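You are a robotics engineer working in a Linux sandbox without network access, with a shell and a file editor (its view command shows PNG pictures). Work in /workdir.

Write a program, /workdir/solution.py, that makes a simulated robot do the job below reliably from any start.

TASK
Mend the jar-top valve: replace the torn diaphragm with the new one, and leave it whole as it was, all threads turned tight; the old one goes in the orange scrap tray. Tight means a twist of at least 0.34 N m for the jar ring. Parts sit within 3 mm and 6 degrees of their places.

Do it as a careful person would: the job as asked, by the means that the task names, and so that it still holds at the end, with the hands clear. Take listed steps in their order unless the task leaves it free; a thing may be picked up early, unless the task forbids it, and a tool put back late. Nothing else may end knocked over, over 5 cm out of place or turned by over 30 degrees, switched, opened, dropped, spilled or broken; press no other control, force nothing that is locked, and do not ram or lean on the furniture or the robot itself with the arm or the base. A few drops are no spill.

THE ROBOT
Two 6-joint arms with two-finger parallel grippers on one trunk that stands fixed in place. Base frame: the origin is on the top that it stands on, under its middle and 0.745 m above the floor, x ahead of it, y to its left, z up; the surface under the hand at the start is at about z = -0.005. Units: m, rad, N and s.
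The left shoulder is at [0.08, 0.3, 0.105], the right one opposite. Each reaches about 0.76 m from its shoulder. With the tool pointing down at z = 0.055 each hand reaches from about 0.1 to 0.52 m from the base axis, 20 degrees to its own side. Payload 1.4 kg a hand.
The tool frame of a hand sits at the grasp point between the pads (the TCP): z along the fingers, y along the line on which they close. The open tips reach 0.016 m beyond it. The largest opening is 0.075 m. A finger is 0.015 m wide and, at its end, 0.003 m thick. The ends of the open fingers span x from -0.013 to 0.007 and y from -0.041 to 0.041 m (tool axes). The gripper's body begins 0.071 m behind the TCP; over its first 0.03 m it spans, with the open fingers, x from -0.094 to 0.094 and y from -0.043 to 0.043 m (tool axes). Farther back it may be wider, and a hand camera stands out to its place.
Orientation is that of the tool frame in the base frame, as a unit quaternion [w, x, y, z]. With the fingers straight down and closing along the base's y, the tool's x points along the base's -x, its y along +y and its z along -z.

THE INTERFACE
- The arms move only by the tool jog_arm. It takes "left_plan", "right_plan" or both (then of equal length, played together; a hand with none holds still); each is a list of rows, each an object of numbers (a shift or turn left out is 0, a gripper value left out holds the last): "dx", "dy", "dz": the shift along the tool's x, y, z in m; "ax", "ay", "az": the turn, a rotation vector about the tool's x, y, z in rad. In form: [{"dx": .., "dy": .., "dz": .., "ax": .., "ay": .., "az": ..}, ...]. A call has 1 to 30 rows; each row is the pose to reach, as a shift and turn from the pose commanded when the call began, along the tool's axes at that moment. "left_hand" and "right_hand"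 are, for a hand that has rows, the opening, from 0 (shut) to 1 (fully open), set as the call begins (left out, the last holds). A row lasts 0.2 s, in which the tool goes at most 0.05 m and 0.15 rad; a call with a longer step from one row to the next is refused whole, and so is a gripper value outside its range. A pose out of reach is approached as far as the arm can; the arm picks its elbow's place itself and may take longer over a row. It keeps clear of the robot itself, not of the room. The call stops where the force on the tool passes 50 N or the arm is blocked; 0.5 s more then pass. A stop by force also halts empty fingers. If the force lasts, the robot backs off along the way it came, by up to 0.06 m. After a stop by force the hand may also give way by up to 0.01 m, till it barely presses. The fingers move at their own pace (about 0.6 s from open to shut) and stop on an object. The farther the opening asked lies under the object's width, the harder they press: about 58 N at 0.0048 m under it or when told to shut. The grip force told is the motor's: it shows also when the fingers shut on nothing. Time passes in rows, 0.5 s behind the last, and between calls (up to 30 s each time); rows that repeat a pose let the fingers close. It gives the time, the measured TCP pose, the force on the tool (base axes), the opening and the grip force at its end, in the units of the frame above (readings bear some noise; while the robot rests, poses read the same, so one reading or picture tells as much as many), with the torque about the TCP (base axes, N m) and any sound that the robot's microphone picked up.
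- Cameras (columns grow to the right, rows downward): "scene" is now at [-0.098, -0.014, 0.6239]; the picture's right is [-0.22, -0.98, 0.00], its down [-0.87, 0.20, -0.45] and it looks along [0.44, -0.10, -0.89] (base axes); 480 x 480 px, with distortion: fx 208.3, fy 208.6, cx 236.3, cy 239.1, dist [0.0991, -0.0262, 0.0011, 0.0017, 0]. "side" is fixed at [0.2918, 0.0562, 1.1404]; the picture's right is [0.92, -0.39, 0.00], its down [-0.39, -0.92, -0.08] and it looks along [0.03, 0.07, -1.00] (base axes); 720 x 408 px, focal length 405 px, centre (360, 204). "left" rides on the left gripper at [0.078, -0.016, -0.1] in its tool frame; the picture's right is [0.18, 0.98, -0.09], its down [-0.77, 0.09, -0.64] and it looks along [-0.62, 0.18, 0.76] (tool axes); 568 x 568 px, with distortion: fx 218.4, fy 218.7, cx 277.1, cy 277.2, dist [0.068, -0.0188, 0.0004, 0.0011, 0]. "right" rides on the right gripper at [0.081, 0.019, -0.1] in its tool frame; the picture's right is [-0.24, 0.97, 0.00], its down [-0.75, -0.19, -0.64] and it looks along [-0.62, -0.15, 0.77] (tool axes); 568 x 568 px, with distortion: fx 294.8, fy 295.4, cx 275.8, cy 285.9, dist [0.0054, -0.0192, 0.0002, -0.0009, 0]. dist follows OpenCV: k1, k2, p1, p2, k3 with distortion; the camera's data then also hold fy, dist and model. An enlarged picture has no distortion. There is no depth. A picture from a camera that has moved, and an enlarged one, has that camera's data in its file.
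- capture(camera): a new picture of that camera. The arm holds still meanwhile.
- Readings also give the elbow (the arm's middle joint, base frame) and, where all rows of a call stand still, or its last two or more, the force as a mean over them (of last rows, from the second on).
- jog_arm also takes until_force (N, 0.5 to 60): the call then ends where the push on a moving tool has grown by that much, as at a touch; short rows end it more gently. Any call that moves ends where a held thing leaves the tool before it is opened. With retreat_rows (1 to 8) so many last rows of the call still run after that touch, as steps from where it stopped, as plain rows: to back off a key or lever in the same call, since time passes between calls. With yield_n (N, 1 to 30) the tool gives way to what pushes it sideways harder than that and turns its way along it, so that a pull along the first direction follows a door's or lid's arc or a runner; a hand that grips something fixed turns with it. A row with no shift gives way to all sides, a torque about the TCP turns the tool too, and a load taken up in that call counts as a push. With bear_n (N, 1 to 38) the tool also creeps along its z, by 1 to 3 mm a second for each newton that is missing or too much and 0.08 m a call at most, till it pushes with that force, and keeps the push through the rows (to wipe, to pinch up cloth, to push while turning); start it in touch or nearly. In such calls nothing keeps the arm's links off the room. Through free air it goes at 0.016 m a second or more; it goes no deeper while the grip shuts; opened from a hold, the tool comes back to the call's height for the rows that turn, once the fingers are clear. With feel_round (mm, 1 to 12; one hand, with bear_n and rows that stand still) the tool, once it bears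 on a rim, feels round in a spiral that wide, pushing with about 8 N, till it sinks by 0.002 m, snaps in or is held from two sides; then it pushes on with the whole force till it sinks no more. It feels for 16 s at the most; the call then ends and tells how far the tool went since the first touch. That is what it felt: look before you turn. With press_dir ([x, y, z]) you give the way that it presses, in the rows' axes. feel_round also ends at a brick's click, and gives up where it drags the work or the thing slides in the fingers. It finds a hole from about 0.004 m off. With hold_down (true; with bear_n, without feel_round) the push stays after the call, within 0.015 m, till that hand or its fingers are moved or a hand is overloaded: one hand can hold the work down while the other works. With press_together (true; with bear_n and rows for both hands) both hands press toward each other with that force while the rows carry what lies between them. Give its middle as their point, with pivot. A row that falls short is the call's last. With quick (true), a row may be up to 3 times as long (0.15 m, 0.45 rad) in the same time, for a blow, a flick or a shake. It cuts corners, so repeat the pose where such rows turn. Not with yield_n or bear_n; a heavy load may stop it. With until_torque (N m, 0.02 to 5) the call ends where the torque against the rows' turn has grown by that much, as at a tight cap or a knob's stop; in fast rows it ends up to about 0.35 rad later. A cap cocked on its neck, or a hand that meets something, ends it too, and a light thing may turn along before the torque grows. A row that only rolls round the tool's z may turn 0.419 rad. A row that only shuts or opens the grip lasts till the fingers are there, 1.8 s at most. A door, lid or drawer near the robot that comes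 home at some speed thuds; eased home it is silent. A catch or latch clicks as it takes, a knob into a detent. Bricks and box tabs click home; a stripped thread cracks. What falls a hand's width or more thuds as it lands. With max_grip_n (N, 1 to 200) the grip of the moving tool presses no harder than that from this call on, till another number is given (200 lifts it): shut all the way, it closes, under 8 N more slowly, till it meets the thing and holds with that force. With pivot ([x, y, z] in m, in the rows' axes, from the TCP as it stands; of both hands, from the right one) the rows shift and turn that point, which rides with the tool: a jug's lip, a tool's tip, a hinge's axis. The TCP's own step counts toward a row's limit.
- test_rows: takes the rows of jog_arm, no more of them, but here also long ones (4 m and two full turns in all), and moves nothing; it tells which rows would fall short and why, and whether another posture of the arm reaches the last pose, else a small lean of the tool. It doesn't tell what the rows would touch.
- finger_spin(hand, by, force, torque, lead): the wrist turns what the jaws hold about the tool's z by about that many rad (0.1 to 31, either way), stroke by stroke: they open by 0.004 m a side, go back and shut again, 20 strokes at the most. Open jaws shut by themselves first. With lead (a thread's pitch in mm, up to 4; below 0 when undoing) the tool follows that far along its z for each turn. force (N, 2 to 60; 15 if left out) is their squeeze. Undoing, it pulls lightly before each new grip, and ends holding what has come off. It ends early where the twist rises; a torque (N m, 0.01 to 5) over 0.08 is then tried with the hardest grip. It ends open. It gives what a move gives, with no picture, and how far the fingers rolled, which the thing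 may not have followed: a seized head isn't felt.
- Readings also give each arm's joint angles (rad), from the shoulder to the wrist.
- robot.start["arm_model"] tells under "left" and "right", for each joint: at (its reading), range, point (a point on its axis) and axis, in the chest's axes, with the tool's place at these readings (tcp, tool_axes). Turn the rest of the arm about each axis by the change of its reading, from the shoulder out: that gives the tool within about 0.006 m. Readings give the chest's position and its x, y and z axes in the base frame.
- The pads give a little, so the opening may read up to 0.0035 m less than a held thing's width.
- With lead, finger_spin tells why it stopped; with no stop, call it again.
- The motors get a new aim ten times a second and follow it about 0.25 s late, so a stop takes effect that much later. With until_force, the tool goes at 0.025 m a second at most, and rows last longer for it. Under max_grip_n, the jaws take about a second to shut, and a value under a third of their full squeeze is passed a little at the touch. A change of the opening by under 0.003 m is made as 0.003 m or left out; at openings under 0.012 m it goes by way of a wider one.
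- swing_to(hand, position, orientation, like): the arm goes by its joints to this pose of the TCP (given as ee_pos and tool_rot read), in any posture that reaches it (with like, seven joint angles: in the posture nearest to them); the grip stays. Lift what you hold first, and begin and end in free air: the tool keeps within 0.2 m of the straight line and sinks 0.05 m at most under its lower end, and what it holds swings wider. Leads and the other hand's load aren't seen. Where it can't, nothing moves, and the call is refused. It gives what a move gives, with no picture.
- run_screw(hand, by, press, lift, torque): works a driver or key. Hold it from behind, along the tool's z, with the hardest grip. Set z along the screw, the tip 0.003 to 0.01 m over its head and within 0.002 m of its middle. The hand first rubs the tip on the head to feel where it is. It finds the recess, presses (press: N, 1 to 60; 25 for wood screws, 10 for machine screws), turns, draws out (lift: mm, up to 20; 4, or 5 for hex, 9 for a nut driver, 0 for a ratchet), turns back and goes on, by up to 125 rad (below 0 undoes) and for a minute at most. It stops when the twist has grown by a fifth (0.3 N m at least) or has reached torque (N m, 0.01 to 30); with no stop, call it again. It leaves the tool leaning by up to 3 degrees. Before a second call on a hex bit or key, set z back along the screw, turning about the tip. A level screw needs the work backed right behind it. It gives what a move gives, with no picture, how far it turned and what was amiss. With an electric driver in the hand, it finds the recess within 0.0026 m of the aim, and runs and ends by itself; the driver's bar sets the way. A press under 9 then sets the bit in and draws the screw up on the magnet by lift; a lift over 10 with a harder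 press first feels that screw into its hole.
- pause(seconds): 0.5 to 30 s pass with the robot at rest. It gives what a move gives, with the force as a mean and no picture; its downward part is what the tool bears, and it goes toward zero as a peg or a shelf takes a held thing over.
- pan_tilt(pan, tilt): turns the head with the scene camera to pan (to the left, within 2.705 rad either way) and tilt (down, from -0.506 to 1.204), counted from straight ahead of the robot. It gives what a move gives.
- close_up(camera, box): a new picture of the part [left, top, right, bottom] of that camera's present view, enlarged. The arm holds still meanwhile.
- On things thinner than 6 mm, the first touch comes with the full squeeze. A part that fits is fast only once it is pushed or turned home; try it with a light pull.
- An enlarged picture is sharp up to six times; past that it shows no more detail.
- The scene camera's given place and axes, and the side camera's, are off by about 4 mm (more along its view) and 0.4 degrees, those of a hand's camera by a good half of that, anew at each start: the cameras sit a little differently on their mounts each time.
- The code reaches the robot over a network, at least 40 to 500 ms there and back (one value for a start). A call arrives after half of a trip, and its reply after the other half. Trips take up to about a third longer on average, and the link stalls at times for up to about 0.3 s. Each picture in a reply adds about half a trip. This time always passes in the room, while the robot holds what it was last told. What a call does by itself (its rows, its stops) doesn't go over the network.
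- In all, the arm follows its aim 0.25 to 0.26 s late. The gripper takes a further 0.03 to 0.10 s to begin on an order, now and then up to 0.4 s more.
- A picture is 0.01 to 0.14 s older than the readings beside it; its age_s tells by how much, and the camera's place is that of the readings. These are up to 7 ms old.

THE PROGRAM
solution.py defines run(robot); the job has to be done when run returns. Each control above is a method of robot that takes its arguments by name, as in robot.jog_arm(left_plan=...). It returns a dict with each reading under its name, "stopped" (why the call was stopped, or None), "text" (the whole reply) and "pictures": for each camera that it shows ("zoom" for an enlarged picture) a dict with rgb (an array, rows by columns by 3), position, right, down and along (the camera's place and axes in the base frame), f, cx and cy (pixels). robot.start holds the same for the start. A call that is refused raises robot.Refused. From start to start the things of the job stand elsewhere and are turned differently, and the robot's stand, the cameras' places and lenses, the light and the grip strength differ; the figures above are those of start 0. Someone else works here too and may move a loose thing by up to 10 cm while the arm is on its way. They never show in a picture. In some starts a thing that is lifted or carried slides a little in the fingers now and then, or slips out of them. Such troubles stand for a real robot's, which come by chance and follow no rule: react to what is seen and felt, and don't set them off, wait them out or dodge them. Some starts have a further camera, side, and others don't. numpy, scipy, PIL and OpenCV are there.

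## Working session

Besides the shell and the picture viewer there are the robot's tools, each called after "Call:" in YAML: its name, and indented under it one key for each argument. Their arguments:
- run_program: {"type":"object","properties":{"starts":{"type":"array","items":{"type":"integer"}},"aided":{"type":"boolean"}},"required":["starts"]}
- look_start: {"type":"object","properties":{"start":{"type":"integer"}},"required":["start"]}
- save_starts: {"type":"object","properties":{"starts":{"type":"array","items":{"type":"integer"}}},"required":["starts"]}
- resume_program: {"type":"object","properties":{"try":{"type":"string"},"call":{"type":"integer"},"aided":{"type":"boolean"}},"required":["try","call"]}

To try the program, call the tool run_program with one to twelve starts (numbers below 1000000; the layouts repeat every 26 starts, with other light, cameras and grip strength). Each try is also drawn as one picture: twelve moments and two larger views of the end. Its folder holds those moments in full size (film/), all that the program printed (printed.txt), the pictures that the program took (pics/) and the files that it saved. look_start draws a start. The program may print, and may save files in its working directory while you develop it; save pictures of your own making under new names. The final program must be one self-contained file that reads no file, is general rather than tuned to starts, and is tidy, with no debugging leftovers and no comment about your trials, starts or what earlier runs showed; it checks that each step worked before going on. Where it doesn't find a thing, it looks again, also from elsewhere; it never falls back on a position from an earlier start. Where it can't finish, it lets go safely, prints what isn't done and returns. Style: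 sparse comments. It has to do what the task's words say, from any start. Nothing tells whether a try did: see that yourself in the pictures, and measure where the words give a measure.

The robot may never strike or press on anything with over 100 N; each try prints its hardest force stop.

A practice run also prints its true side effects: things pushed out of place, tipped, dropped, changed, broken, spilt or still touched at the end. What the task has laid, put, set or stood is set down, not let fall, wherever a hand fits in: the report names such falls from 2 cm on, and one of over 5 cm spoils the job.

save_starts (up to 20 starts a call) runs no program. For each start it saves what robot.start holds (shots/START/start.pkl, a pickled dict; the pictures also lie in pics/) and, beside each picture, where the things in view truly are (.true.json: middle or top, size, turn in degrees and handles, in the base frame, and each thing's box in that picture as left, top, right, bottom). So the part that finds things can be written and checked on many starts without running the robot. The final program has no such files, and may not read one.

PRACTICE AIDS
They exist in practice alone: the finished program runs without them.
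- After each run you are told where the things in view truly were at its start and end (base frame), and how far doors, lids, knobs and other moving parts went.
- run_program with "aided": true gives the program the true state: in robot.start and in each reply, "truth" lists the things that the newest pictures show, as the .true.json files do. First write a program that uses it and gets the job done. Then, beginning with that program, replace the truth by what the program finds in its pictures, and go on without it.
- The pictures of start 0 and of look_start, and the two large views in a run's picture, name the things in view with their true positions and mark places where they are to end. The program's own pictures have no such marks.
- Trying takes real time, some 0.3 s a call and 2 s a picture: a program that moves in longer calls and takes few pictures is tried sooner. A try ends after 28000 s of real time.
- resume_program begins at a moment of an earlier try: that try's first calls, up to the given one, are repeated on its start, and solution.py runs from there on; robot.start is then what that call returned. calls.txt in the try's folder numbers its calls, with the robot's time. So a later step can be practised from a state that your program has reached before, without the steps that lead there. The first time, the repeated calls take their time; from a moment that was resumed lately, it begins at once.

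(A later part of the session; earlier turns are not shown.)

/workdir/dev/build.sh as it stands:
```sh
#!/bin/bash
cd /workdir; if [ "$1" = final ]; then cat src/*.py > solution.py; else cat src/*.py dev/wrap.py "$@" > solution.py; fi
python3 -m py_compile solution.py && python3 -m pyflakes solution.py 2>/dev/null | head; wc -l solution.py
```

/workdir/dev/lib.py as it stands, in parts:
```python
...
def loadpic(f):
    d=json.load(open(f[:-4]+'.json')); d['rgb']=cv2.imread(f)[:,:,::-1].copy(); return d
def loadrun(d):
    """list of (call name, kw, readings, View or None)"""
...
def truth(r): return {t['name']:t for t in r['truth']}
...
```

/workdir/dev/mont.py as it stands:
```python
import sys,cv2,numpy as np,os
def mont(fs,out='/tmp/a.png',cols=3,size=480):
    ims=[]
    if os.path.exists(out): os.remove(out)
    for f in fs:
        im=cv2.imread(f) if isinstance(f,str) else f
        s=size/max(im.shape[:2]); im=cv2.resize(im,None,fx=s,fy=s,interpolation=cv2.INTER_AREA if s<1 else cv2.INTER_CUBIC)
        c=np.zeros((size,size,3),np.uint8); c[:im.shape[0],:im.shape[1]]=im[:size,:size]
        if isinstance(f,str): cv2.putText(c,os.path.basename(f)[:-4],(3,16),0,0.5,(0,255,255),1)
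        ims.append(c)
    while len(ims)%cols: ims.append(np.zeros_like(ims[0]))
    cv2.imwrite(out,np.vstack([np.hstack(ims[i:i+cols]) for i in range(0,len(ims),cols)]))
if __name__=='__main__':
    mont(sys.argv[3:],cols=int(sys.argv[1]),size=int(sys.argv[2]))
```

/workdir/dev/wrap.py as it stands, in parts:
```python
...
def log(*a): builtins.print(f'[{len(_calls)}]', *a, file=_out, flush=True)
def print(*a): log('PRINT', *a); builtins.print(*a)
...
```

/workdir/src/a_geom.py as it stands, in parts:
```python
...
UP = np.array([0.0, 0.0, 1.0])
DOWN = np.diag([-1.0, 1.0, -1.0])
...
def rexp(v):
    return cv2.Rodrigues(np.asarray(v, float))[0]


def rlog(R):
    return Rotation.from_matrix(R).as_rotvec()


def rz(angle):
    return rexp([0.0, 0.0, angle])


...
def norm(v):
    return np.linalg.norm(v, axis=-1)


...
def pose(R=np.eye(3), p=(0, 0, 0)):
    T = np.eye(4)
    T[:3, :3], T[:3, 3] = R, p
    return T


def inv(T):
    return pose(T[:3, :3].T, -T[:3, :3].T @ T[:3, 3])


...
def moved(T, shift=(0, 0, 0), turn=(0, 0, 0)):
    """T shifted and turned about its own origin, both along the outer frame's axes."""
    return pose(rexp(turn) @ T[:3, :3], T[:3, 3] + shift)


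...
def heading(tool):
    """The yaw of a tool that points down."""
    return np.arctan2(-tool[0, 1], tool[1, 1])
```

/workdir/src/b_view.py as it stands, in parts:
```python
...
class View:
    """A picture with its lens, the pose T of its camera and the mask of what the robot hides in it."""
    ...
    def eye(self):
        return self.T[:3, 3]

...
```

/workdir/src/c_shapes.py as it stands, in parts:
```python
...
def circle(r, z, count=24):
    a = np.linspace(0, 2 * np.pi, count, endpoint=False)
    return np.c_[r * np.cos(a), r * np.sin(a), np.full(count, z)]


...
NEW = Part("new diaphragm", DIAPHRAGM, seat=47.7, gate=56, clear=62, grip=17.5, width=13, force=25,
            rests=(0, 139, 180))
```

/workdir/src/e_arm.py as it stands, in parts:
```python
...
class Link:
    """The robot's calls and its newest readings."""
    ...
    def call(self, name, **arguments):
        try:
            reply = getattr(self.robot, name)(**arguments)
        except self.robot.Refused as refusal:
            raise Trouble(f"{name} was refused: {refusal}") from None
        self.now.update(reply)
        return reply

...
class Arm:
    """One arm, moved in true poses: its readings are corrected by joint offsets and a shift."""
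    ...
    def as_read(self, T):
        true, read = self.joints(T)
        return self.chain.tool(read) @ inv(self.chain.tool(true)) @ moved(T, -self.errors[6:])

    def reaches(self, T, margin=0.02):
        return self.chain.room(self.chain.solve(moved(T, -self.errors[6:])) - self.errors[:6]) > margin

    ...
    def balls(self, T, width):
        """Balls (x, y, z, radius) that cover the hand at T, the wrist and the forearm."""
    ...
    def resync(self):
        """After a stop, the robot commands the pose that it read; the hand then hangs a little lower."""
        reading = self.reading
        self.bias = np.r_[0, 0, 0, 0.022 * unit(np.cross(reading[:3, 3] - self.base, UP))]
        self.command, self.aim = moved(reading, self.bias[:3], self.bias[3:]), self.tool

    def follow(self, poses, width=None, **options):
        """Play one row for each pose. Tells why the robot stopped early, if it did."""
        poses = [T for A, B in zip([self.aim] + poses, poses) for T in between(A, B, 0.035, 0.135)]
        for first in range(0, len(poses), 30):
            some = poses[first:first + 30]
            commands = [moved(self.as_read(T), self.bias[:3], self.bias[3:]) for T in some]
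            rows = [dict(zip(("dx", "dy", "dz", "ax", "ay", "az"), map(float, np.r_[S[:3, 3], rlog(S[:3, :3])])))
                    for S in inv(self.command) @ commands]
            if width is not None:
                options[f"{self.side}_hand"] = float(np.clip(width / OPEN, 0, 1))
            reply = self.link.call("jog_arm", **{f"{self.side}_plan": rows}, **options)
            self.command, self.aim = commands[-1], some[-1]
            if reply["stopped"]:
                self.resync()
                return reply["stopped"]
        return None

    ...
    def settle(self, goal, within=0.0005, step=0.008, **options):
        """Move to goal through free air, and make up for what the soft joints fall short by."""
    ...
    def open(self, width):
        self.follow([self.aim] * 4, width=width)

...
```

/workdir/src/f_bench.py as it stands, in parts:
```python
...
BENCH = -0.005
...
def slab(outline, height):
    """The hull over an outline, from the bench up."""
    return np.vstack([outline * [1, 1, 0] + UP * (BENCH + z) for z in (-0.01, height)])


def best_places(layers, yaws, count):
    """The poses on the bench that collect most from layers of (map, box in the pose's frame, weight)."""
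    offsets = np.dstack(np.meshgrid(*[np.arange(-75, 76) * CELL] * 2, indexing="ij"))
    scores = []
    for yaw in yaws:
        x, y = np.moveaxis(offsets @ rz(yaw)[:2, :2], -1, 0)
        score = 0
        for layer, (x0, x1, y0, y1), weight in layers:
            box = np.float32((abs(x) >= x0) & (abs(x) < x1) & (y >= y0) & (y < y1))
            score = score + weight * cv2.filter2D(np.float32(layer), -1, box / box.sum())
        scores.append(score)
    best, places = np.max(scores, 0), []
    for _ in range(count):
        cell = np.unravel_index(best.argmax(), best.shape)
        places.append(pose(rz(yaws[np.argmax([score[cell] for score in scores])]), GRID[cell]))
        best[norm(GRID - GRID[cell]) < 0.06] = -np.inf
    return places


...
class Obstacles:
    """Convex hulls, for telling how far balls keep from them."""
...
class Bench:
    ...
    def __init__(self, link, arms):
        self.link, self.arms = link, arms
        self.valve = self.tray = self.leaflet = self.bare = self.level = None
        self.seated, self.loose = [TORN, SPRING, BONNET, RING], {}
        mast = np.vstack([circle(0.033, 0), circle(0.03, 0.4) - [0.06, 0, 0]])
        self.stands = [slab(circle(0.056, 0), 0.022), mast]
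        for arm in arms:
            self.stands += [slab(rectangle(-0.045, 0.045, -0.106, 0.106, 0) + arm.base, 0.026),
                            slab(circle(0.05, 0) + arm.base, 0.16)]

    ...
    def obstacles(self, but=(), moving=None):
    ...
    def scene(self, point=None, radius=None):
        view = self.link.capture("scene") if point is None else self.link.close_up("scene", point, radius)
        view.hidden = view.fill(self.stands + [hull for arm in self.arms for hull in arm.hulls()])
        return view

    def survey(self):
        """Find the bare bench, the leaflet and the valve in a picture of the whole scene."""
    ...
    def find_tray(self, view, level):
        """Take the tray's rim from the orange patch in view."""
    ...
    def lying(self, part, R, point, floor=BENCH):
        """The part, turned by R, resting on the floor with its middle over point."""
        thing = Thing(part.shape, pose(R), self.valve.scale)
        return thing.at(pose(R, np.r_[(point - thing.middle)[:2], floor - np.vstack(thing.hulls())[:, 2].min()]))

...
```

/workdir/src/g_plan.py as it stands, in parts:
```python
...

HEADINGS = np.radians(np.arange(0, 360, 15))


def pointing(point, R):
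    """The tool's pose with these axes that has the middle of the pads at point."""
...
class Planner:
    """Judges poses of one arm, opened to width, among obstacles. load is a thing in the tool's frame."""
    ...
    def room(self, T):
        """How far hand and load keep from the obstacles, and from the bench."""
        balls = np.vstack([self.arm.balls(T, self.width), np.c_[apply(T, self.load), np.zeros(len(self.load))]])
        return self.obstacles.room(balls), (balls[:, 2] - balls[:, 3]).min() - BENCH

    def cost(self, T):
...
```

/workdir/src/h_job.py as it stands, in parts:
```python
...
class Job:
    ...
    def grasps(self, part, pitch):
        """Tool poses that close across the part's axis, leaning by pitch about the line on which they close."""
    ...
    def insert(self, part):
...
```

```bash
cd /workdir; grep -v follow runs/012_start1/out.txt | cut -c1-170; grep follow runs/012_start1/out.txt | sed -n '6,24p' | cut -c1-140; echo; grep follow runs/012_start1/out.txt | tail -8| cut -c1-140
```

```text
[0] > prepare
[5] > find_tray
[6] > find new diaphragm
[8] < identify new diaphragm [ 1.3 85.   5.6] lean 1 q=0.70 
[8] > bring jar ring out of the valve
[8] < plan left h -45 lean 0 [186. 116.  -5.] () 
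[8] > use left
[12]   fit#5 calibrate fix q=0.68 d [ 6.9 -3.4 -5.8] dt 3.1
[14]   fit#6 calibrate fix q=0.69 d [1.5 0.  0.3] dt 0.3
[16]   fit#7 calibrate fix q=0.68 d [ 1.  -0.   0.1] dt 0.2
[18]   fit#8 calibrate fix q=0.65 d [-0.9  2.2  3.5] dt 0.2
[20]   fit#9 calibrate fix q=0.57 d [-1.8  1.3  1.9] dt 0.3
[20] < calibrate [-0.1 -0.9  0.3  3.  -2.4  1.7] [15.2  0.3  2.6] scale 0.9501 true 0.9395 
[20] > pick jar ring 
[22]   fit#10 see_valve fix q=0.73 d [-1.2 -0.6  0.2] dt 0.1
[23]   fit#11 see_seated ring q=0.46 d [ 0.4 -0.1 -0. ] dt 0.3 rel [ 0.3 -0.2 57.6] low [ 0.1  0.4 50.5] lean 0.3 ERR [ 0.3 -0.2 -0.4] tilt 0
[28]   fit#12 see_valve fix q=0.76 d [-0.6 -0.3  0.2] dt 0.1
[29] > unscrew
[30]   fit#13 see_seated ring q=0.40 d [ 0.2 -0.  -0.6] dt 0.2 rel [ 0.  -0.1 58. ] low [ 0.   0.2 50.9] lean 0.3 ERR [ 0.  -0.1 -0. ] tilt 0
[80]   fit#14 see_load ring q=0.37 d [-0.4  0.2  1.1] dt 0.8 rel [  0.6  -0.4 125.8] low [ -0.1   1.1 122.3] lean 1.1 ERR [ 1.6  0.6 -1.2] tilt 0
[80] > set_down jar ring [186. 116.  -5.]
[82]   fit#15 see_load ring q=0.33 d [-0.  0.  0.] dt 0.2 rel [-93.7  -0.5  23.8] low [ 14.5 -97.4  15.1] lean 0.3 ERR [0.3 0.5 0.8] tilt 1
[89]   fit#16 see_loose ring q=0.43 d [-0.2  0.2  1. ] dt 0.5 rel [-92.3   0.8  10.2] low [ 13.1 -96.2   0.9] lean 0.5 ERR [0.7 0.8 1.2] tilt 0
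[89] > bring bonnet out of the valve
[89] < plan left h -44 lean 0 [182.  28.  -5.] () 
[89] > use left
[89] > pick bonnet 
[91]   fit#17 see_valve fix q=0.70 d [ 1.5  1.5 -0.4] dt 0.1
[92]   fit#18 see_seated bonnet q=0.60 d [-0.2  0.3 -0.1] dt 0.3 rel [-0.4  0.  79.2] low [-0.2 -0.1 56.1] lean 0.3 ERR [-0.4  0.   0.2] tilt 0
[96]   fit#19 see_valve fix q=0.71 d [-0.4 -0.9  0.1] dt 0.1
[100]   fit#20 see_load bonnet q=0.59 d [-0.2  0.3 -0. ] dt 0.4 rel [  1.6   0.6 105.1] low [-1.   1.8 83.4] lean 0.2 ERR [-0.4  0.6  1.1] tilt 0
[100] > set_down bonnet [182.  28.  -5.]
[102]   fit#21 see_load bonnet q=0.54 d [ 0.  -0.  -0.1] dt 0.0 rel [-96.3 -86.5  38.5] low [104.4 -87.4  13.7] lean 0.1 ERR [-2.3 -0.5  1.5] tilt 1
[108]   fit#22 see_loose bonnet q=0.57 d [-0.2  0.6  1.5] dt 0.8 rel [-96.9 -87.4  27.3] low [105.8 -87.6   2. ] lean 0.8 ERR [-2.9 -0.4  1.3] tilt 0
[108] > bring spring out of the valve
[108] < plan left h -38 lean 0 [214. 188.  -5.] () 
[108] > use left
[108] > pick spring 
[110]   fit#23 see_valve fix q=0.73 d [-0.3  0.4  0.2] dt 0.1
[111]   fit#24 see_seated spring q=0.28 d [ 0.1  0.5 -0. ] dt 3.4 rel [-0.   0.4 62.9] low [-0.7 -0.6 56.2] lean 3.4 ERR [-0.   0.4  0.9] tilt 0
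[115]   fit#25 see_valve fix q=0.73 d [-0.8 -1.1 -0.1] dt 0.1
[120]   fit#26 see_load spring q=0.19 d [-1.1  1.7  1.3] dt 1.0 rel [-1.1  2.3 85.2] low [-2.4 -1.5 79.7] lean 1.0 ERR [-0.1  2.3  2.2] tilt 0
[120] > set_down spring [214. 188.  -5.]
[122]   fit#27 see_load spring q=0.17 d [-0.7 -1.2 -0.9] dt 2.9 rel [-64.7  71.3  22.9] low [-64.  -78.6  14.2] lean 3.3 ERR [0.3 2.3 1.9] tilt 0
[129]   fit#28 see_loose spring q=0.34 d [1.6 0.7 0.7] dt 2.2 rel [-61.6  72.2  10.1] low [-65.8 -75.5   0.6] lean 2.2 ERR [1.4 2.2 1.1] tilt 0
[129] > bring torn diaphragm into the scrap tray
[129] < plan left h -36 lean 0 [ 238.  -178.9   -1. ] () 
[129] > use left
[129] > pick torn diaphragm 
[131]   fit#29 see_valve fix q=0.73 d [ 0.8  1.2 -0.1] dt 0.1
[132]   fit#30 see_seated dia q=0.58 d [-0.7  0.2 -0.3] dt 0.2 rel [-0.8  0.2 56. ] low [-0.1 -0.7 47.4] lean 0.3 ERR [-0.8  0.2 -0. ] tilt 0
[136]   fit#31 see_valve fix q=0.73 d [-0.1 -0.2  0.2] dt 0.1
[140]   fit#32 see_load dia q=0.56 d [-0.3  0.3 -0.7] dt 0.3 rel [-1.   1.2 74.3] low [-1.2 -1.  66.7] lean 0.5 ERR [-1.   0.2  0.3] tilt 0
[140] > set_down torn diaphragm [ 238.  -178.9   -1. ]
[142]   fit#33 see_load dia q=0.55 d [-0. -0.  0.] dt 0.0 rel [ -40.7 -293.6   23.1] low [311.8   0.6  12.8] lean 0.8 ERR [-4.7 -3.6  2.1] tilt 1
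[152]   fit#34 see_loose dia q=0.61 d [ 0.8 -1.2  1.2] dt 0.9 rel [ -39.8 -296.2   15.9] low [314.6   2.1   5.2] lean 0.9 ERR [-4.8 -3.2  0.9] tilt 0
[152] > bring new diaphragm into the valve
[152] < plan left h 3 lean 1 into the valve () 
[152] > use left
[152] > pick new diaphragm 
[154] !! jog_arm None None REACH
[155]   fit#35 see_loose dia q=0.65 d [-3.8 -1.3  3.1] dt 2.0 rel [-281.   -32.7   13.6] low [  75.5 -288.     3.5] lean 1.3 ERR [-1.  -0.7  2.6] tilt 0
[156] !! jog_arm None None REACH
[157] !! jog_arm None None REACH
[161] !! jog_arm None None REACH
[166]   fit#36 see_loose dia q=0.65 d [ 0.3  0.9 -0.5] dt 0.2 rel [-280.6  -31.9   13. ] low [  74.5 -287.8    3. ] lean 1.1 ERR [-0.6  0.1  2. ] tilt 0
[172] TROUBLE in pick the fingers do not hold the new diaphragm
[172] PRINT Stopped: the fingers do not hold the new diaphragm. Not done: new diaphragm into the valve; spring into the valve; bonnet into the valve; jar ring into the va
[172] END time 327.4 cpu 10
[17] < follow l at [241.6 147.5 142.5] h -40 lean 23 err [-0.5 -0.3  3.5] [ 0.2  0.1 -0.2] F [0.5 0.1 0.5] Mz -0.03 w 75.0 
[19] < follow l at [218.7 168.9 124. ] h -27 lean 40 err [0.9 0.6 4.5] [ 0.4  0.1 -0.1] F [-0.3 -0.8  0.1] Mz 0.03 w 75.0 
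[21] < follow l at [278.2 117.7  95.3] h -45 lean 1 err [-1.3  1.1  2.6] [-0.5 -0.2  0.2] F [-0.6  0.6 -0.5] Mz 0.03 w 75.0 
[24] < follow l at [277.8 116.3  86.5] h -45 lean 0 err [-0.4  0.4  3.7] [-0.3 -0.2  0. ] F [-2.4  3.3 -1.5] Mz 0.0 w 75.0 
[25] < follow l at [277.7 115.1  84.7] h -45 lean 0 err [-0.5 -0.8  1.9] [-0.4 -0.2 -0.1] F [ 0.2  0.3 -0.4] Mz -0.03 w 75.0 
[26] < follow l at [277.7 116.3  82.2] h -45 lean 0 err [-0.6  0.4 -0.6] [ 0.3  0.3 -0.1] F [-3.2  3.   0.2] Mz -0.03 w 75.0 
[27] < follow l at [277.7 115.8  64.5] h -45 lean 0 err [-0.5 -0.1  0.7] [0.3 0.2 0.1] F [0.5 0.1 0.3] Mz -0.02 w 75.0 
[29] < follow l at [277.2 115.6  64.9] h -45 lean 0 err [-0.3 -0.   0.8] [0.3 0.3 0.1] F [0.7 0.2 0.8] Mz -0.04 w 75.0 
[31] < follow l at [278.3 116.8  63.9] h -96 lean 1 err [ 0.7  1.2 -0.6] [0.6 0.6 0.2] F [ 1.4 -0.9  0.1] Mz 0.04 w 75.0 
[32] < follow l at [278.3 116.7  63.8] h -96 lean 1 err [ 0.7  1.1 -0.7] [0.6 0.6 0.2] F [ 1.1 -0.5  0.2] Mz -0.03 w 75.0 
[33] < follow l at [277.1 115.4  63.9] h -96 lean 1 err [-0.5 -0.2 -0.5] [0.3 0.2 0.2] F [ 1.1  0.3 -0.5] Mz -0.04 w 75.0 
[34] < follow l at [278.2 114.2  64. ] h -97 lean 0 err [ 0.6 -1.4 -0.5] [-0.  -0.3 -0.1] F [ 1.6 -1.2  1.6] Mz -0.03 w 55.2 
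[35] < follow l at [279.  115.5  64.3] h 6 lean 0 err [ 1.5 -0.1 -5.9] [ 0.3  0.2 -0.8] F [ 1.8  0.6 -3.6] Mz -0.09 w 55.2 
[36] < follow l at [278.8 115.8  64.7] h 6 lean 0 err [  1.3   0.2 -12.5] [ 0.4  0.2 -0.7] F [-1.4  1.6 -8.6] Mz -0.11 w 55.2 
[37] < follow l at [279.4 115.2  64. ] h 6 lean 0 err [ 1.9 -0.4 -3.2] [ 0.3  0.1 -0.6] F [ 2.1  1.5 -0.1] Mz -0.04 w 55.2 
[38] < follow l at [279.2 115.   64.8] h 6 lean 0 err [ 1.7 -0.6 -2.5] [ 0.2 -0.  -0.6] F [1.6 0.1 0. ] Mz -0.05 w 75.0 
[39] < follow l at [277.3 115.8  64.5] h -96 lean 0 err [-0.3  0.2 -0.8] [0.1 0.1 0.2] F [ 0.4 -1.1  0.6] Mz 0.0 w 75.0 
[40] < follow l at [277.4 115.6  64.4] h -96 lean 0 err [-0.2  0.  -0.8] [0.1 0.1 0.3] F [ 0.7 -0.3  0.5] Mz 0.02 w 75.0 
[41] < follow l at [277.9 115.2  64.7] h -96 lean 0 err [ 0.3 -0.3 -0.5] [ 0.2 -0.2  0.1] F [ 0.8 -0.6  0.6] Mz -0.02 w 54.6 

[164] < follow l at [-3.3 84.5 68. ] h 3 lean 1 err [-0.7  0.7 44.6] [ 0.3 -0.1 -0.2] F [ 0.9  2.2 -1.9] Mz -0.08 w 25.8 
[165] < follow l at [-3.1 84.1 67.9] h 3 lean 1 err [-0.5  0.3 44.4] [ 0.2  0.  -0.1] F [ 0.2 -3.5  1. ] Mz -0.02 w 25.8 
[167] < follow l at [-2.4 84.6 67.1] h 3 lean 0 err [-0.2 -0.  44.2] [-0.2  0.   0.1] F [-1.2 -1.1 -0.9] Mz 0.01 w 25.8 
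[168] < follow l at [-1.9 84.6 67.1] h 3 lean 1 err [ 0.3 -0.  44.2] [-0.   0.   0.2] F [-0.6 -0.3 -0.7] Mz 0.05 w 25.8 
[169] < follow l at [-1.9 84.6 67.1] h 3 lean 1 err [ 0.3 -0.  44.2] [-0.   0.   0.2] F [-0.9  0.2  0.6] Mz 0.05 w 25.8 
[170] < follow l at [-1.9 84.6 67.1] h 3 lean 1 err [ 0.3 -0.  44.2] [-0.   0.   0.2] F [ 0.3  0.  -1.2] Mz 0.02 w 25.8 
[171] < follow l at [-3.2 84.8 67. ] h 3 lean 1 err [-0.9  0.2 44.1] [ 0.1  0.  -0.1] F [ 1.8  3.7 -0.9] Mz -0.05 w 25.8 
[172] < follow l at [-2.5 85.2 67.6] h 3 lean 1 err [-0.3  0.6 44.7] [ 0.3  0.1 -0. ] F [0.3 1.  0.4] Mz 0.0 w 0.0 
```

```bash
cd /workdir; grep follow runs/012_start1/out.txt | sed -n '/^\[153\]/,/^\[163\]/p' | cut -c1-140; python3 - <<'E'
import pickle
c,f=pickle.load(open('runs/012_start1/log.pkl','rb'))
print(c[153][2]['text'][:400]); print([k for k in c[153][2] if not k.startswith(('left','right'))])
E
cat > /tmp/x1.py <<'E'
def _run(robot):
    link=Link.__new__(Link); link.robot=robot; link.now=dict(robot.start); link.lenses={n:View(p) for n,p in robot.start['pictures'].items()}
    arm=Arm(link,'left')
    T0=pose(rz(-1.2)@DOWN,[0.14,0.14,0.1]); arm.settle(T0,0.002,0.03)
    def test(T,pre=None):
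        rows=[dict(zip(("dx","dy","dz","ax","ay","az"),map(float,np.r_[S[:3,3],rlog(S[:3,:3])]))) for S in inv(arm.command)@([pre,T] if pre is not None else [T])]
        return link.call('test_rows',left_plan=rows)
    for h in (0,-45,-90,-135,-180):
        for x,y in ((0,.13),(0,.11),(0,.09),(0,.07)):
            r=test(pose(rz(np.radians(h))@DOWN,[x,y,0.022]),pose(rz(np.radians(h))@DOWN,[0.06,.14,0.1]))
            log(h,x,y,r['text'][:330].replace('\n',' | '))
    log([k for k in r])
E
dev/build.sh /tmp/x1.py
```

```text
time_s: 307.6
left_ee_pos: [-0.0095, 0.0677, 0.0667]
left_tool_rot: [0.016, -0.013, 0.999, -0.028]
left_force: [0.4, 1.7, 0.5]
left_moment: [0.02, 0.0, 0.01]
left_grip_width: 0.0258
left_grasp_force: 0.0
left_joint angles: [1.709, -0.173, 0.0, 2.213, 1.051, 1.611, 1.733]
left_elbow: [0.0631, 0.3249, 0.3649]
left hand out of reach, approached as far as the arm can: row 18 (row 18: the arm would mee
['stopped', 'text', 'time_s', 'chest position', 'chest axes', 'head pan, tilt', 'truth']
1479 solution.py
```

Call:
run_program:
  starts: [1]
  aided: true

```text
start 1: the program ran to its end; ended at 11 s after 22 calls; force stops 0; side effects: none; picture: runs/013_start1/film.png
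truly, at the start (base frame, m): new diaphragm middle [0.0, 0.089, 0.002], turned 96.0 degrees; valve bonnet middle [0.28, 0.121, 0.07], turned -98.0 degrees; jar ring middle [0.28, 0.121, 0.049], turned 61.0 degrees; orange scrap tray top [0.241, -0.178, -0.006], turned -81.0 degrees; scrap tray middle [0.241, -0.178, 0.005], turned -81.0 degrees; leaflet middle [0.485, 0.024, 0.13], turned -96.0 degrees
truly, at the end (base frame, m): new diaphragm middle [0.0, 0.089, 0.002], turned 96.0 degrees; valve bonnet middle [0.28, 0.121, 0.07], turned -98.0 degrees; jar ring middle [0.28, 0.121, 0.049], turned 61.0 degrees; orange scrap tray top [0.241, -0.178, -0.006], turned -81.0 degrees; scrap tray middle [0.241, -0.178, 0.005], turned -81.0 degrees; leaflet middle [0.485, 0.024, 0.13], turned -96.0 degrees
```

```bash
cd /workdir; grep -E '^\[(15[3-9]|16[0-2])\].*follow' runs/012_start1/out.txt | cut -c1-140; python3 - <<'E'
import pickle
c,f=pickle.load(open('runs/012_start1/log.pkl','rb'))
for i in (153,155,160): print([l for l in c[i][2]['text'].split('\n') if 'reach' in l])
E
grep -v follow runs/013_start1/out.txt | cut -c1-260
```

```text
[154] < follow l at [ 1.5 83.  69.3] h 3 lean 0 err [ 0.3 -1.8 21.5] [-0.3 -0.   0.1] F [0.4 1.7 0.5] Mz 0.01 w 25.8 
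[156] < follow l at [ 1.8 83.  69.3] h 3 lean 0 err [ 4.4 -0.7 28.4] [-0.3 -0.   0.1] F [ 0.6 -0.1  0.8] Mz 0.02 w 25.8 
[157] < follow l at [ 1.8 83.  69.3] h 3 lean 0 err [ 4.4 -0.7 28.4] [-0.3 -0.   0.1] F [-0.3 -0.3  1. ] Mz 0.01 w 25.8 
[158] < follow l at [-0.5 84.1 67.8] h 3 lean 1 err [ 2.1  0.4 27. ] [ 0.2  0.1 -0.1] F [ 0.1  1.3 -0.7] Mz 0.03 w 25.8 
[159] < follow l at [-2.5 84.  67.4] h 3 lean 1 err [ 0.1  0.2 26.6] [ 0.3  0.1 -0. ] F [ 1.7  2.2 -1.1] Mz -0.04 w 25.8 
[160] < follow l at [-3.1 83.4 67.9] h 3 lean 0 err [-0.5 -0.4 27. ] [-0.2  0.  -0.2] F [ 0.7 -0.1 -0.4] Mz -0.03 w 25.8 
[161] < follow l at [-3.3 82.9 67.4] h 3 lean 0 err [-0.7 -0.8 43.9] [-0.3  0.  -0.1] F [ 0.2 -0.7  0.2] Mz -0.02 w 25.8 
[162] < follow l at [-3.  82.9 67.7] h 3 lean 0 err [-0.4 -0.8 44.3] [-0.4  0.  -0.1] F [ 0.3 -1.3  1.1] Mz 0.0 w 25.8 
["left hand out of reach, approached as far as the arm can: row 18 (row 18: the arm would meet the robot's body; short by 0.015 m and 0.0 rad)"]
["left hand out of reach, approached as far as the arm can: row 1 (row 1: the arm would meet the robot's body; short by 0.008 m and 0.0 rad)"]
["left hand out of reach, approached as far as the arm can: row 1 (row 1: the arm would meet the robot's body; short by 0.006 m and 0.0 rad)"]
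[3] 0 0 0.13 every row is in reach
[4] 0 0 0.11 every row is in reach
[5] 0 0 0.09 left hand would fall short: row 2 (row 2: the arm would meet the robot's body; short by 0.019 m and 0.0 rad; no clear posture reaches the last pose from here)
[6] 0 0 0.07 left hand would fall short: row 2 (row 2: the arm would meet the robot's body; short by 0.042 m and 0.0 rad; no clear posture reaches the last pose from here)
[7] -45 0 0.13 left hand would fall short: row 2 (row 2: the arm would meet the robot's body; short by 0.013 m and 0.0 rad; no clear posture reaches the last pose from here; it does with the tool turned by [-0.192, 0.192, 0.0] rad about the base axes)
[8] -45 0 0.11 left hand would fall short: row 2 (row 2: the arm would meet the robot's body; short by 0.027 m and 0.0 rad; no clear posture reaches the last pose from here; it does with the tool turned by [-0.262, 0.0, 0.0] rad about the base axes)
[9] -45 0 0.09 left hand would fall short: row 2 (row 2: the arm would meet the robot's body; short by 0.04 m and 0.0 rad; no clear posture reaches the last pose from here; it does with the tool turned by [-0.367, 0.367, 0.0] rad about the base axes)
[10] -45 0 0.07 left hand would fall short: row 2 (row 2: the arm would meet the robot's body; short by 0.052 m and 0.0 rad; no clear posture reaches the last pose from here)
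[11] -90 0 0.13 left hand would fall short: row 2 (row 2: the arm would meet the robot's body; short by 0.033 m and 0.0 rad; no clear posture reaches the last pose from here; it does with the tool turned by [0.0, 0.262, 0.0] rad about the base axes)
[12] -90 0 0.11 left hand would fall short: row 2 (row 2: the arm would meet the robot's body; short by 0.031 m and 0.0 rad; no clear posture reaches the last pose from here; it does with the tool turned by [-0.262, 0.0, 0.0] rad about the base axes)
[13] -90 0 0.09 left hand would fall short: row 2 (row 2: the arm would meet the robot's body; short by 0.058 m and 0.0 rad; no clear posture reaches the last pose from here; it does with the tool turned by [-0.367, -0.367, 0.0] rad about the base axes)
[14] -90 0 0.07 left hand would fall short: row 2 (row 2: the arm would meet the robot's body; short by 0.08 m and 0.0 rad; no clear posture reaches the last pose from here; it does with the tool turned by [-0.524, 0.0, 0.017] rad about the base axes)
[15] -135 0 0.13 left hand would fall short: row 2 (row 2: the arm would meet the robot's body; short by 0.049 m and 0.0 rad; no clear posture reaches the last pose from here; it does with the tool turned by [0.0, -0.262, 0.0] rad about the base axes)
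[16] -135 0 0.11 left hand would fall short: row 2 (row 2: the arm would meet the robot's body; short by 0.067 m and 0.0 rad; no clear posture reaches the last pose from here; it does with the tool turned by [-0.262, 0.0, 0.0] rad about the base axes)
[17] -135 0 0.09 left hand would fall short: row 2 (row 2: the arm would meet the robot's body; short by 0.077 m and 0.0 rad; no clear posture reaches the last pose from here; it does with the tool turned by [-0.367, -0.367, 0.0] rad about the base axes)
[18] -135 0 0.07 left hand would fall short: row 2 (row 2: the arm would meet the robot's body; short by 0.086 m and 0.0 rad; no clear posture reaches the last pose from here)
[19] -180 0 0.13 every row is in reach
[20] -180 0 0.11 every row is in reach
[21] -180 0 0.09 left hand would fall short: row 2 (row 2: the arm would meet the robot's body; short by 0.045 m and 0.0 rad; no clear posture reaches the last pose from here)
[22] -180 0 0.07 left hand would fall short: row 2 (row 2: the arm would meet the robot's body; short by 0.063 m and 0.0 rad; no clear posture reaches the last pose from here)
[22] ['stopped', 'text', 'left hand would fall short', 'truth', 'pictures']
[22] END time None cpu 0
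```

```bash
cd /workdir; cat > /tmp/x1.py <<'E'
def _run(robot):
    link=Link(robot)
    arm=Arm(link,'left')
    T0=pose(rz(-1.2)@DOWN,[0.14,0.14,0.1]); arm.settle(T0,0.002,0.03)
    def test(*Ts):
        rows=[dict(zip(("dx","dy","dz","ax","ay","az"),map(float,np.r_[S[:3,3],rlog(S[:3,:3])]))) for S in inv(arm.command)@list(Ts)]
        return 'every row' in link.call('test_rows',left_plan=rows)['text']
    data=[]
    for w in (0.075,0.026):
        arm.open(w)
        for az,h,pitch,z in [(90,0,0,.02),(90,0,0,.045),(90,0,0,.06),(90,0,0,.1),(90,-90,-.7,.02),(90,-90,-.4,.02),(45,-135,-.7,.02),(45,-45,0,.02),(0,-90,0,.02),(0,-90,0,.1),(0,-170,-.7,.02),(90,-180,0,.02),(90,-90,0,.1),(0,0,0,.02),(0,0,.4,.02)]:
            lo,hi=0.02,0.18; R=rz(np.radians(h))@rexp([0,pitch,0])@DOWN
            f=lambda r: pose(R,rz(np.radians(az))@[r,0,z])
            for i in range(7):
                m=(lo+hi)/2
                if test(moved(f(m+0.015),0.01*UP),f(m)): hi=m
                else: lo=m
            B=arm.balls(f(hi),w); rr=np.hypot(B[:,0],B[:,1])-B[:,3]; low=B[:,2]-B[:,3]<0.045
            log(w,az,h,pitch,z,'limit',round(hi*1e3),'low',round(rr[low].min(initial=1)*1e3),'any',round(rr.min()*1e3),'at z',round(B[rr.argmin(),2]*1e3))
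E
dev/build.sh /tmp/x1.py
```

```text
1486 solution.py
```

Call:
run_program:
  starts: [1]
  aided: true

```text
start 1: the program ran to its end; ended at 77 s after 213 calls; force stops 0; side effects: none; picture: runs/014_start1/film.png
truly, at the start (base frame, m): new diaphragm middle [0.0, 0.089, 0.002], turned 96.0 degrees; valve bonnet middle [0.28, 0.121, 0.07], turned -98.0 degrees; jar ring middle [0.28, 0.121, 0.049], turned 61.0 degrees; orange scrap tray top [0.241, -0.178, -0.006], turned -81.0 degrees; scrap tray middle [0.241, -0.178, 0.005], turned -81.0 degrees; leaflet middle [0.485, 0.024, 0.13], turned -96.0 degrees
truly, at the end (base frame, m): new diaphragm middle [0.0, 0.089, 0.002], turned 96.0 degrees; valve bonnet middle [0.28, 0.121, 0.07], turned -98.0 degrees; jar ring middle [0.28, 0.121, 0.049], turned 61.0 degrees; orange scrap tray top [0.241, -0.178, -0.006], turned -81.0 degrees; scrap tray middle [0.241, -0.178, 0.005], turned -81.0 degrees; leaflet middle [0.485, 0.024, 0.13], turned -96.0 degrees
```

```bash
cd /workdir; grep -v follow runs/014_start1/out.txt | cut -c1-260
```

```text
[9] 0.075 90 0 0 0.02 limit 100 low 47 any 23 at z 186
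[16] 0.075 90 0 0 0.045 limit 94 low 49 any 18 at z 211
[23] 0.075 90 0 0 0.06 limit 81 low 40 any 9 at z 226
[30] 0.075 90 0 0 0.1 limit 70 low 1000 any 1 at z 266
[37] 0.075 90 -90 -0.7 0.02 limit 180 low 170 any 156 at z 121
[44] 0.075 90 -90 -0.4 0.02 limit 82 low 76 any 23 at z 205
[51] 0.075 45 -135 -0.7 0.02 limit 54 low 55 any 34 at z 137
[58] 0.075 45 -45 0 0.02 limit 101 low 48 any 37 at z 73
[65] 0.075 0 -90 0 0.02 limit 102 low 49 any 38 at z 73
[72] 0.075 0 -90 0 0.1 limit 72 low 1000 any 8 at z 153
[79] 0.075 0 -170 -0.7 0.02 limit 61 low 54 any 37 at z 137
[86] 0.075 90 -180 0 0.02 limit 110 low 57 any 46 at z 73
[93] 0.075 90 -90 0 0.1 limit 139 low 1000 any 8 at z 266
[100] 0.075 0 0 0 0.02 limit 102 low 102 any 2 at z 120
[107] 0.075 0 0 0.4 0.02 limit 46 low 51 any -6 at z 144
[115] 0.026 90 0 0 0.02 limit 76 low 47 any 5 at z 186
[122] 0.026 90 0 0 0.045 limit 70 low 50 any 1 at z 211
[129] 0.026 90 0 0 0.06 limit 56 low 40 any -5 at z 226
[136] 0.026 90 0 0 0.1 limit 46 low 1000 any -8 at z 266
[143] 0.026 90 -90 -0.7 0.02 limit 180 low 166 any 150 at z 121
[150] 0.026 90 -90 -0.4 0.02 limit 82 low 66 any 23 at z 205
[157] 0.026 45 -135 -0.7 0.02 limit 68 low 55 any 41 at z 121
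[164] 0.026 45 -45 0 0.02 limit 77 low 49 any 27 at z 110
[171] 0.026 0 -90 0 0.02 limit 79 low 50 any 29 at z 110
[178] 0.026 0 -90 0 0.1 limit 48 low 1000 any -1 at z 190
[185] 0.026 0 -170 -0.7 0.02 limit 70 low 54 any 39 at z 121
[192] 0.026 90 -180 0 0.02 limit 110 low 81 any 48 at z 186
[199] 0.026 90 -90 0 0.1 limit 139 low 1000 any 8 at z 266
[206] 0.026 0 0 0 0.02 limit 102 low 94 any 2 at z 120
[213] 0.026 0 0 0.4 0.02 limit 60 low 50 any 4 at z 144
[213] END time None cpu 1
```

```bash
cd /workdir; cat > dev/ed.py <<'E'
import glob
def sub(name,old,new,count=1):
    f=glob.glob(f'/workdir/src/{name}*')[0]; s=open(f).read()
    assert old in s, (name,old[:60])
    assert count!=1 or s.count(old)==1, ('many',name,old[:60])
    open(f,'w').write(s.replace(old,new))
def block(name,start,end,new):
    f=glob.glob(f'/workdir/src/{name}*')[0]; s=open(f).read()
    a=s.index(start); b=s.index(end,a+1) if end else len(s)
    open(f,'w').write(s[:a]+new+s[b:])
E
cat > /tmp/e.py <<'E'
import sys; sys.path.insert(0,'/workdir/dev')
from ed import *
sub('e','''            if reply["stopped"]:
                self.resync()
                return reply["stopped"]''','''            if reply["stopped"] or "out of reach" in reply["text"]:
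                self.resync()
                return reply["stopped"] or f"the {self.side} arm fell short"''')
sub('f','''        mast = np.vstack([circle(0.033, 0), circle(0.03, 0.4) - [0.06, 0, 0]])
        self.stands = [slab(circle(0.056, 0), 0.022), mast]
''','''        self.stands = mast(0.054, 0.031)
''')
sub('f','''def best_places(''','''def mast(foot, pole):
    return [slab(circle(foot, 0), 0.048), np.vstack([circle(pole, 0), circle(pole, 0.4) - [0.06, 0, 0]])]


def best_places(''')
sub('g','''HEADINGS = np.radians(np.arange(0, 360, 15))
''','''HEADINGS = np.radians(np.arange(0, 360, 15))
# The robot keeps clear of its mast by the poses that it reads, not by the true ones.
KEEP_OUT = Obstacles(mast(0.055, 0.034))
''')
sub('g','''        return self.obstacles.room(balls), (balls[:, 2] - balls[:, 3]).min() - BENCH
''','''        room = self.obstacles.room(balls)
        if norm(T[:2, 3]) < 0.25:
            read = self.arm.as_read(T)
            room = min(room, KEEP_OUT.room(self.arm.balls(read, self.width)))
        return room, (balls[:, 2] - balls[:, 3]).min() - BENCH
''')
E
python3 /tmp/e.py
cat > dev/off.py <<'E'
from lib import *
class R: pass
def offline(d):
    L,st=loadrun(d); r=R(); r.start=dict(st,pictures={c:loadpic(d+f'/pics/000_{c}.png') for c in ('scene','left','right')})
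    j=Job(r); link=j.link; b=j.bench
    cap=[l for l in L if l[0]=='capture'][0]; link.now.update(cap[2]); zs=[l[3] for l in L if l[0]=='close_up']
    link.capture=lambda c:cap[3]; link.close_up=lambda *a:zs[1]
    b.survey(); b.find_tray(b.scene(),b.level)
    return j,truth(st)
E
cat > /tmp/t16.py <<'E'
import sys; sys.path.insert(0,'dev')
from off import *
j,t=offline('runs/009_start1'); a=j.arms[0]; a.errors=np.r_[np.radians([-0.1,-0.9,0.3,3,-2.4,1.7]),.0152,.0003,.0026]
j.bench.loose[NEW]=j.bench.lying(NEW,np.eye(3),np.array([-.0023,.0846,0])); j.bench.seated=[]
for w in (.019,.026,.075):
  p=Planner(j.bench,a,w,[NEW])
  for pitch in (0,-.2,.2,-.4,.4,-.6,.6,-.78,.78):
    rs=[(round(min(p.room(T)[0],p.room(moved(T,.04*UP))[0])*1e3),round(np.degrees(heading(T))),round(p.room(T)[1]*1e3)) for T in j.grasps(NEW,pitch) if a.reaches(T)]
    print(w,pitch,sorted(rs)[::-1][:4])
E
python3 /tmp/t16.py
```

```text
0.019 0 [(1, 135, 9), (-3, 150, 9), (-12, 165, 9), (-18, 15, 9)]
0.019 -0.2 [(-34, 135, 8), (-36, 150, 8), (-38, 165, 8), (-40, 180, 8)]
0.019 0.2 [(5, 135, 9), (3, 150, 9), (0, 165, 9), (-4, 180, 9)]
0.019 -0.4 [(-14, -90, 8), (-20, -30, 8), (-20, -75, 8), (-21, -105, 8)]
0.019 0.4 [(7, 135, 8), (5, 150, 8), (5, 120, 8), (3, 165, 8)]
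0.019 -0.6 [(3, -90, 7), (2, -75, 7), (0, -105, 7), (-2, -60, 7)]
0.019 0.6 [(13, 120, 8), (10, 135, 8), (7, 150, 8), (5, 165, 8)]
0.019 -0.78 [(11, -75, 7), (9, -60, 7), (8, -45, 7), (7, -90, 7)]
0.019 0.78 [(15, 120, 1), (12, 135, 1), (8, 150, 1), (6, 165, 1)]
0.026 0 [(1, 135, 9), (-5, 150, 9), (-12, 165, 9), (-18, 15, 9)]
0.026 -0.2 [(-34, 135, 8), (-36, 150, 8), (-38, 165, 8), (-40, 180, 8)]
0.026 0.2 [(4, 135, 9), (1, 150, 9), (-2, 165, 9), (-7, 120, 9)]
0.026 -0.4 [(-12, -90, 8), (-20, -30, 8), (-20, -105, 8), (-21, -75, 8)]
0.026 0.4 [(6, 135, 8), (5, 120, 8), (3, 150, 8), (0, 165, 8)]
0.026 -0.6 [(3, -90, 7), (1, -75, 7), (-2, -105, 7), (-3, -60, 7)]
0.026 0.6 [(13, 120, 8), (8, 135, 8), (5, 150, 8), (2, 165, 8)]
0.026 -0.78 [(12, -75, 7), (9, -60, 7), (7, -90, 7), (6, -45, 7)]
0.026 0.78 [(15, 120, 1), (10, 135, 1), (6, 150, 1), (3, 165, 1)]
0.075 0 [(-1, 135, 9), (-10, 150, 9), (-20, 165, 9), (-24, 15, 9)]
0.075 -0.2 [(-34, 135, 8), (-36, 150, 8), (-38, 165, 8), (-40, 180, 8)]
0.075 0.2 [(3, 135, 9), (-7, 150, 9), (-7, 120, 9), (-17, 165, 9)]
0.075 -0.4 [(-12, -90, 8), (-18, -105, 8), (-20, -75, 8), (-25, -120, 8)]
0.075 0.4 [(5, 120, 8), (2, 135, 8), (-5, 150, 8), (-16, 165, 8)]
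0.075 -0.6 [(7, -90, 7), (6, -75, 7), (-4, -105, 7), (-5, -60, 7)]
0.075 0.6 [(9, 120, 8), (2, 135, 8), (-6, 150, 8), (-14, 165, 8)]
0.075 -0.78 [(20, -75, 7), (13, -60, 7), (9, -90, 7), (3, -45, 7)]
0.075 0.78 [(6, 120, 1), (2, 135, 1), (-6, 150, 1), (-13, 165, 1)]
```

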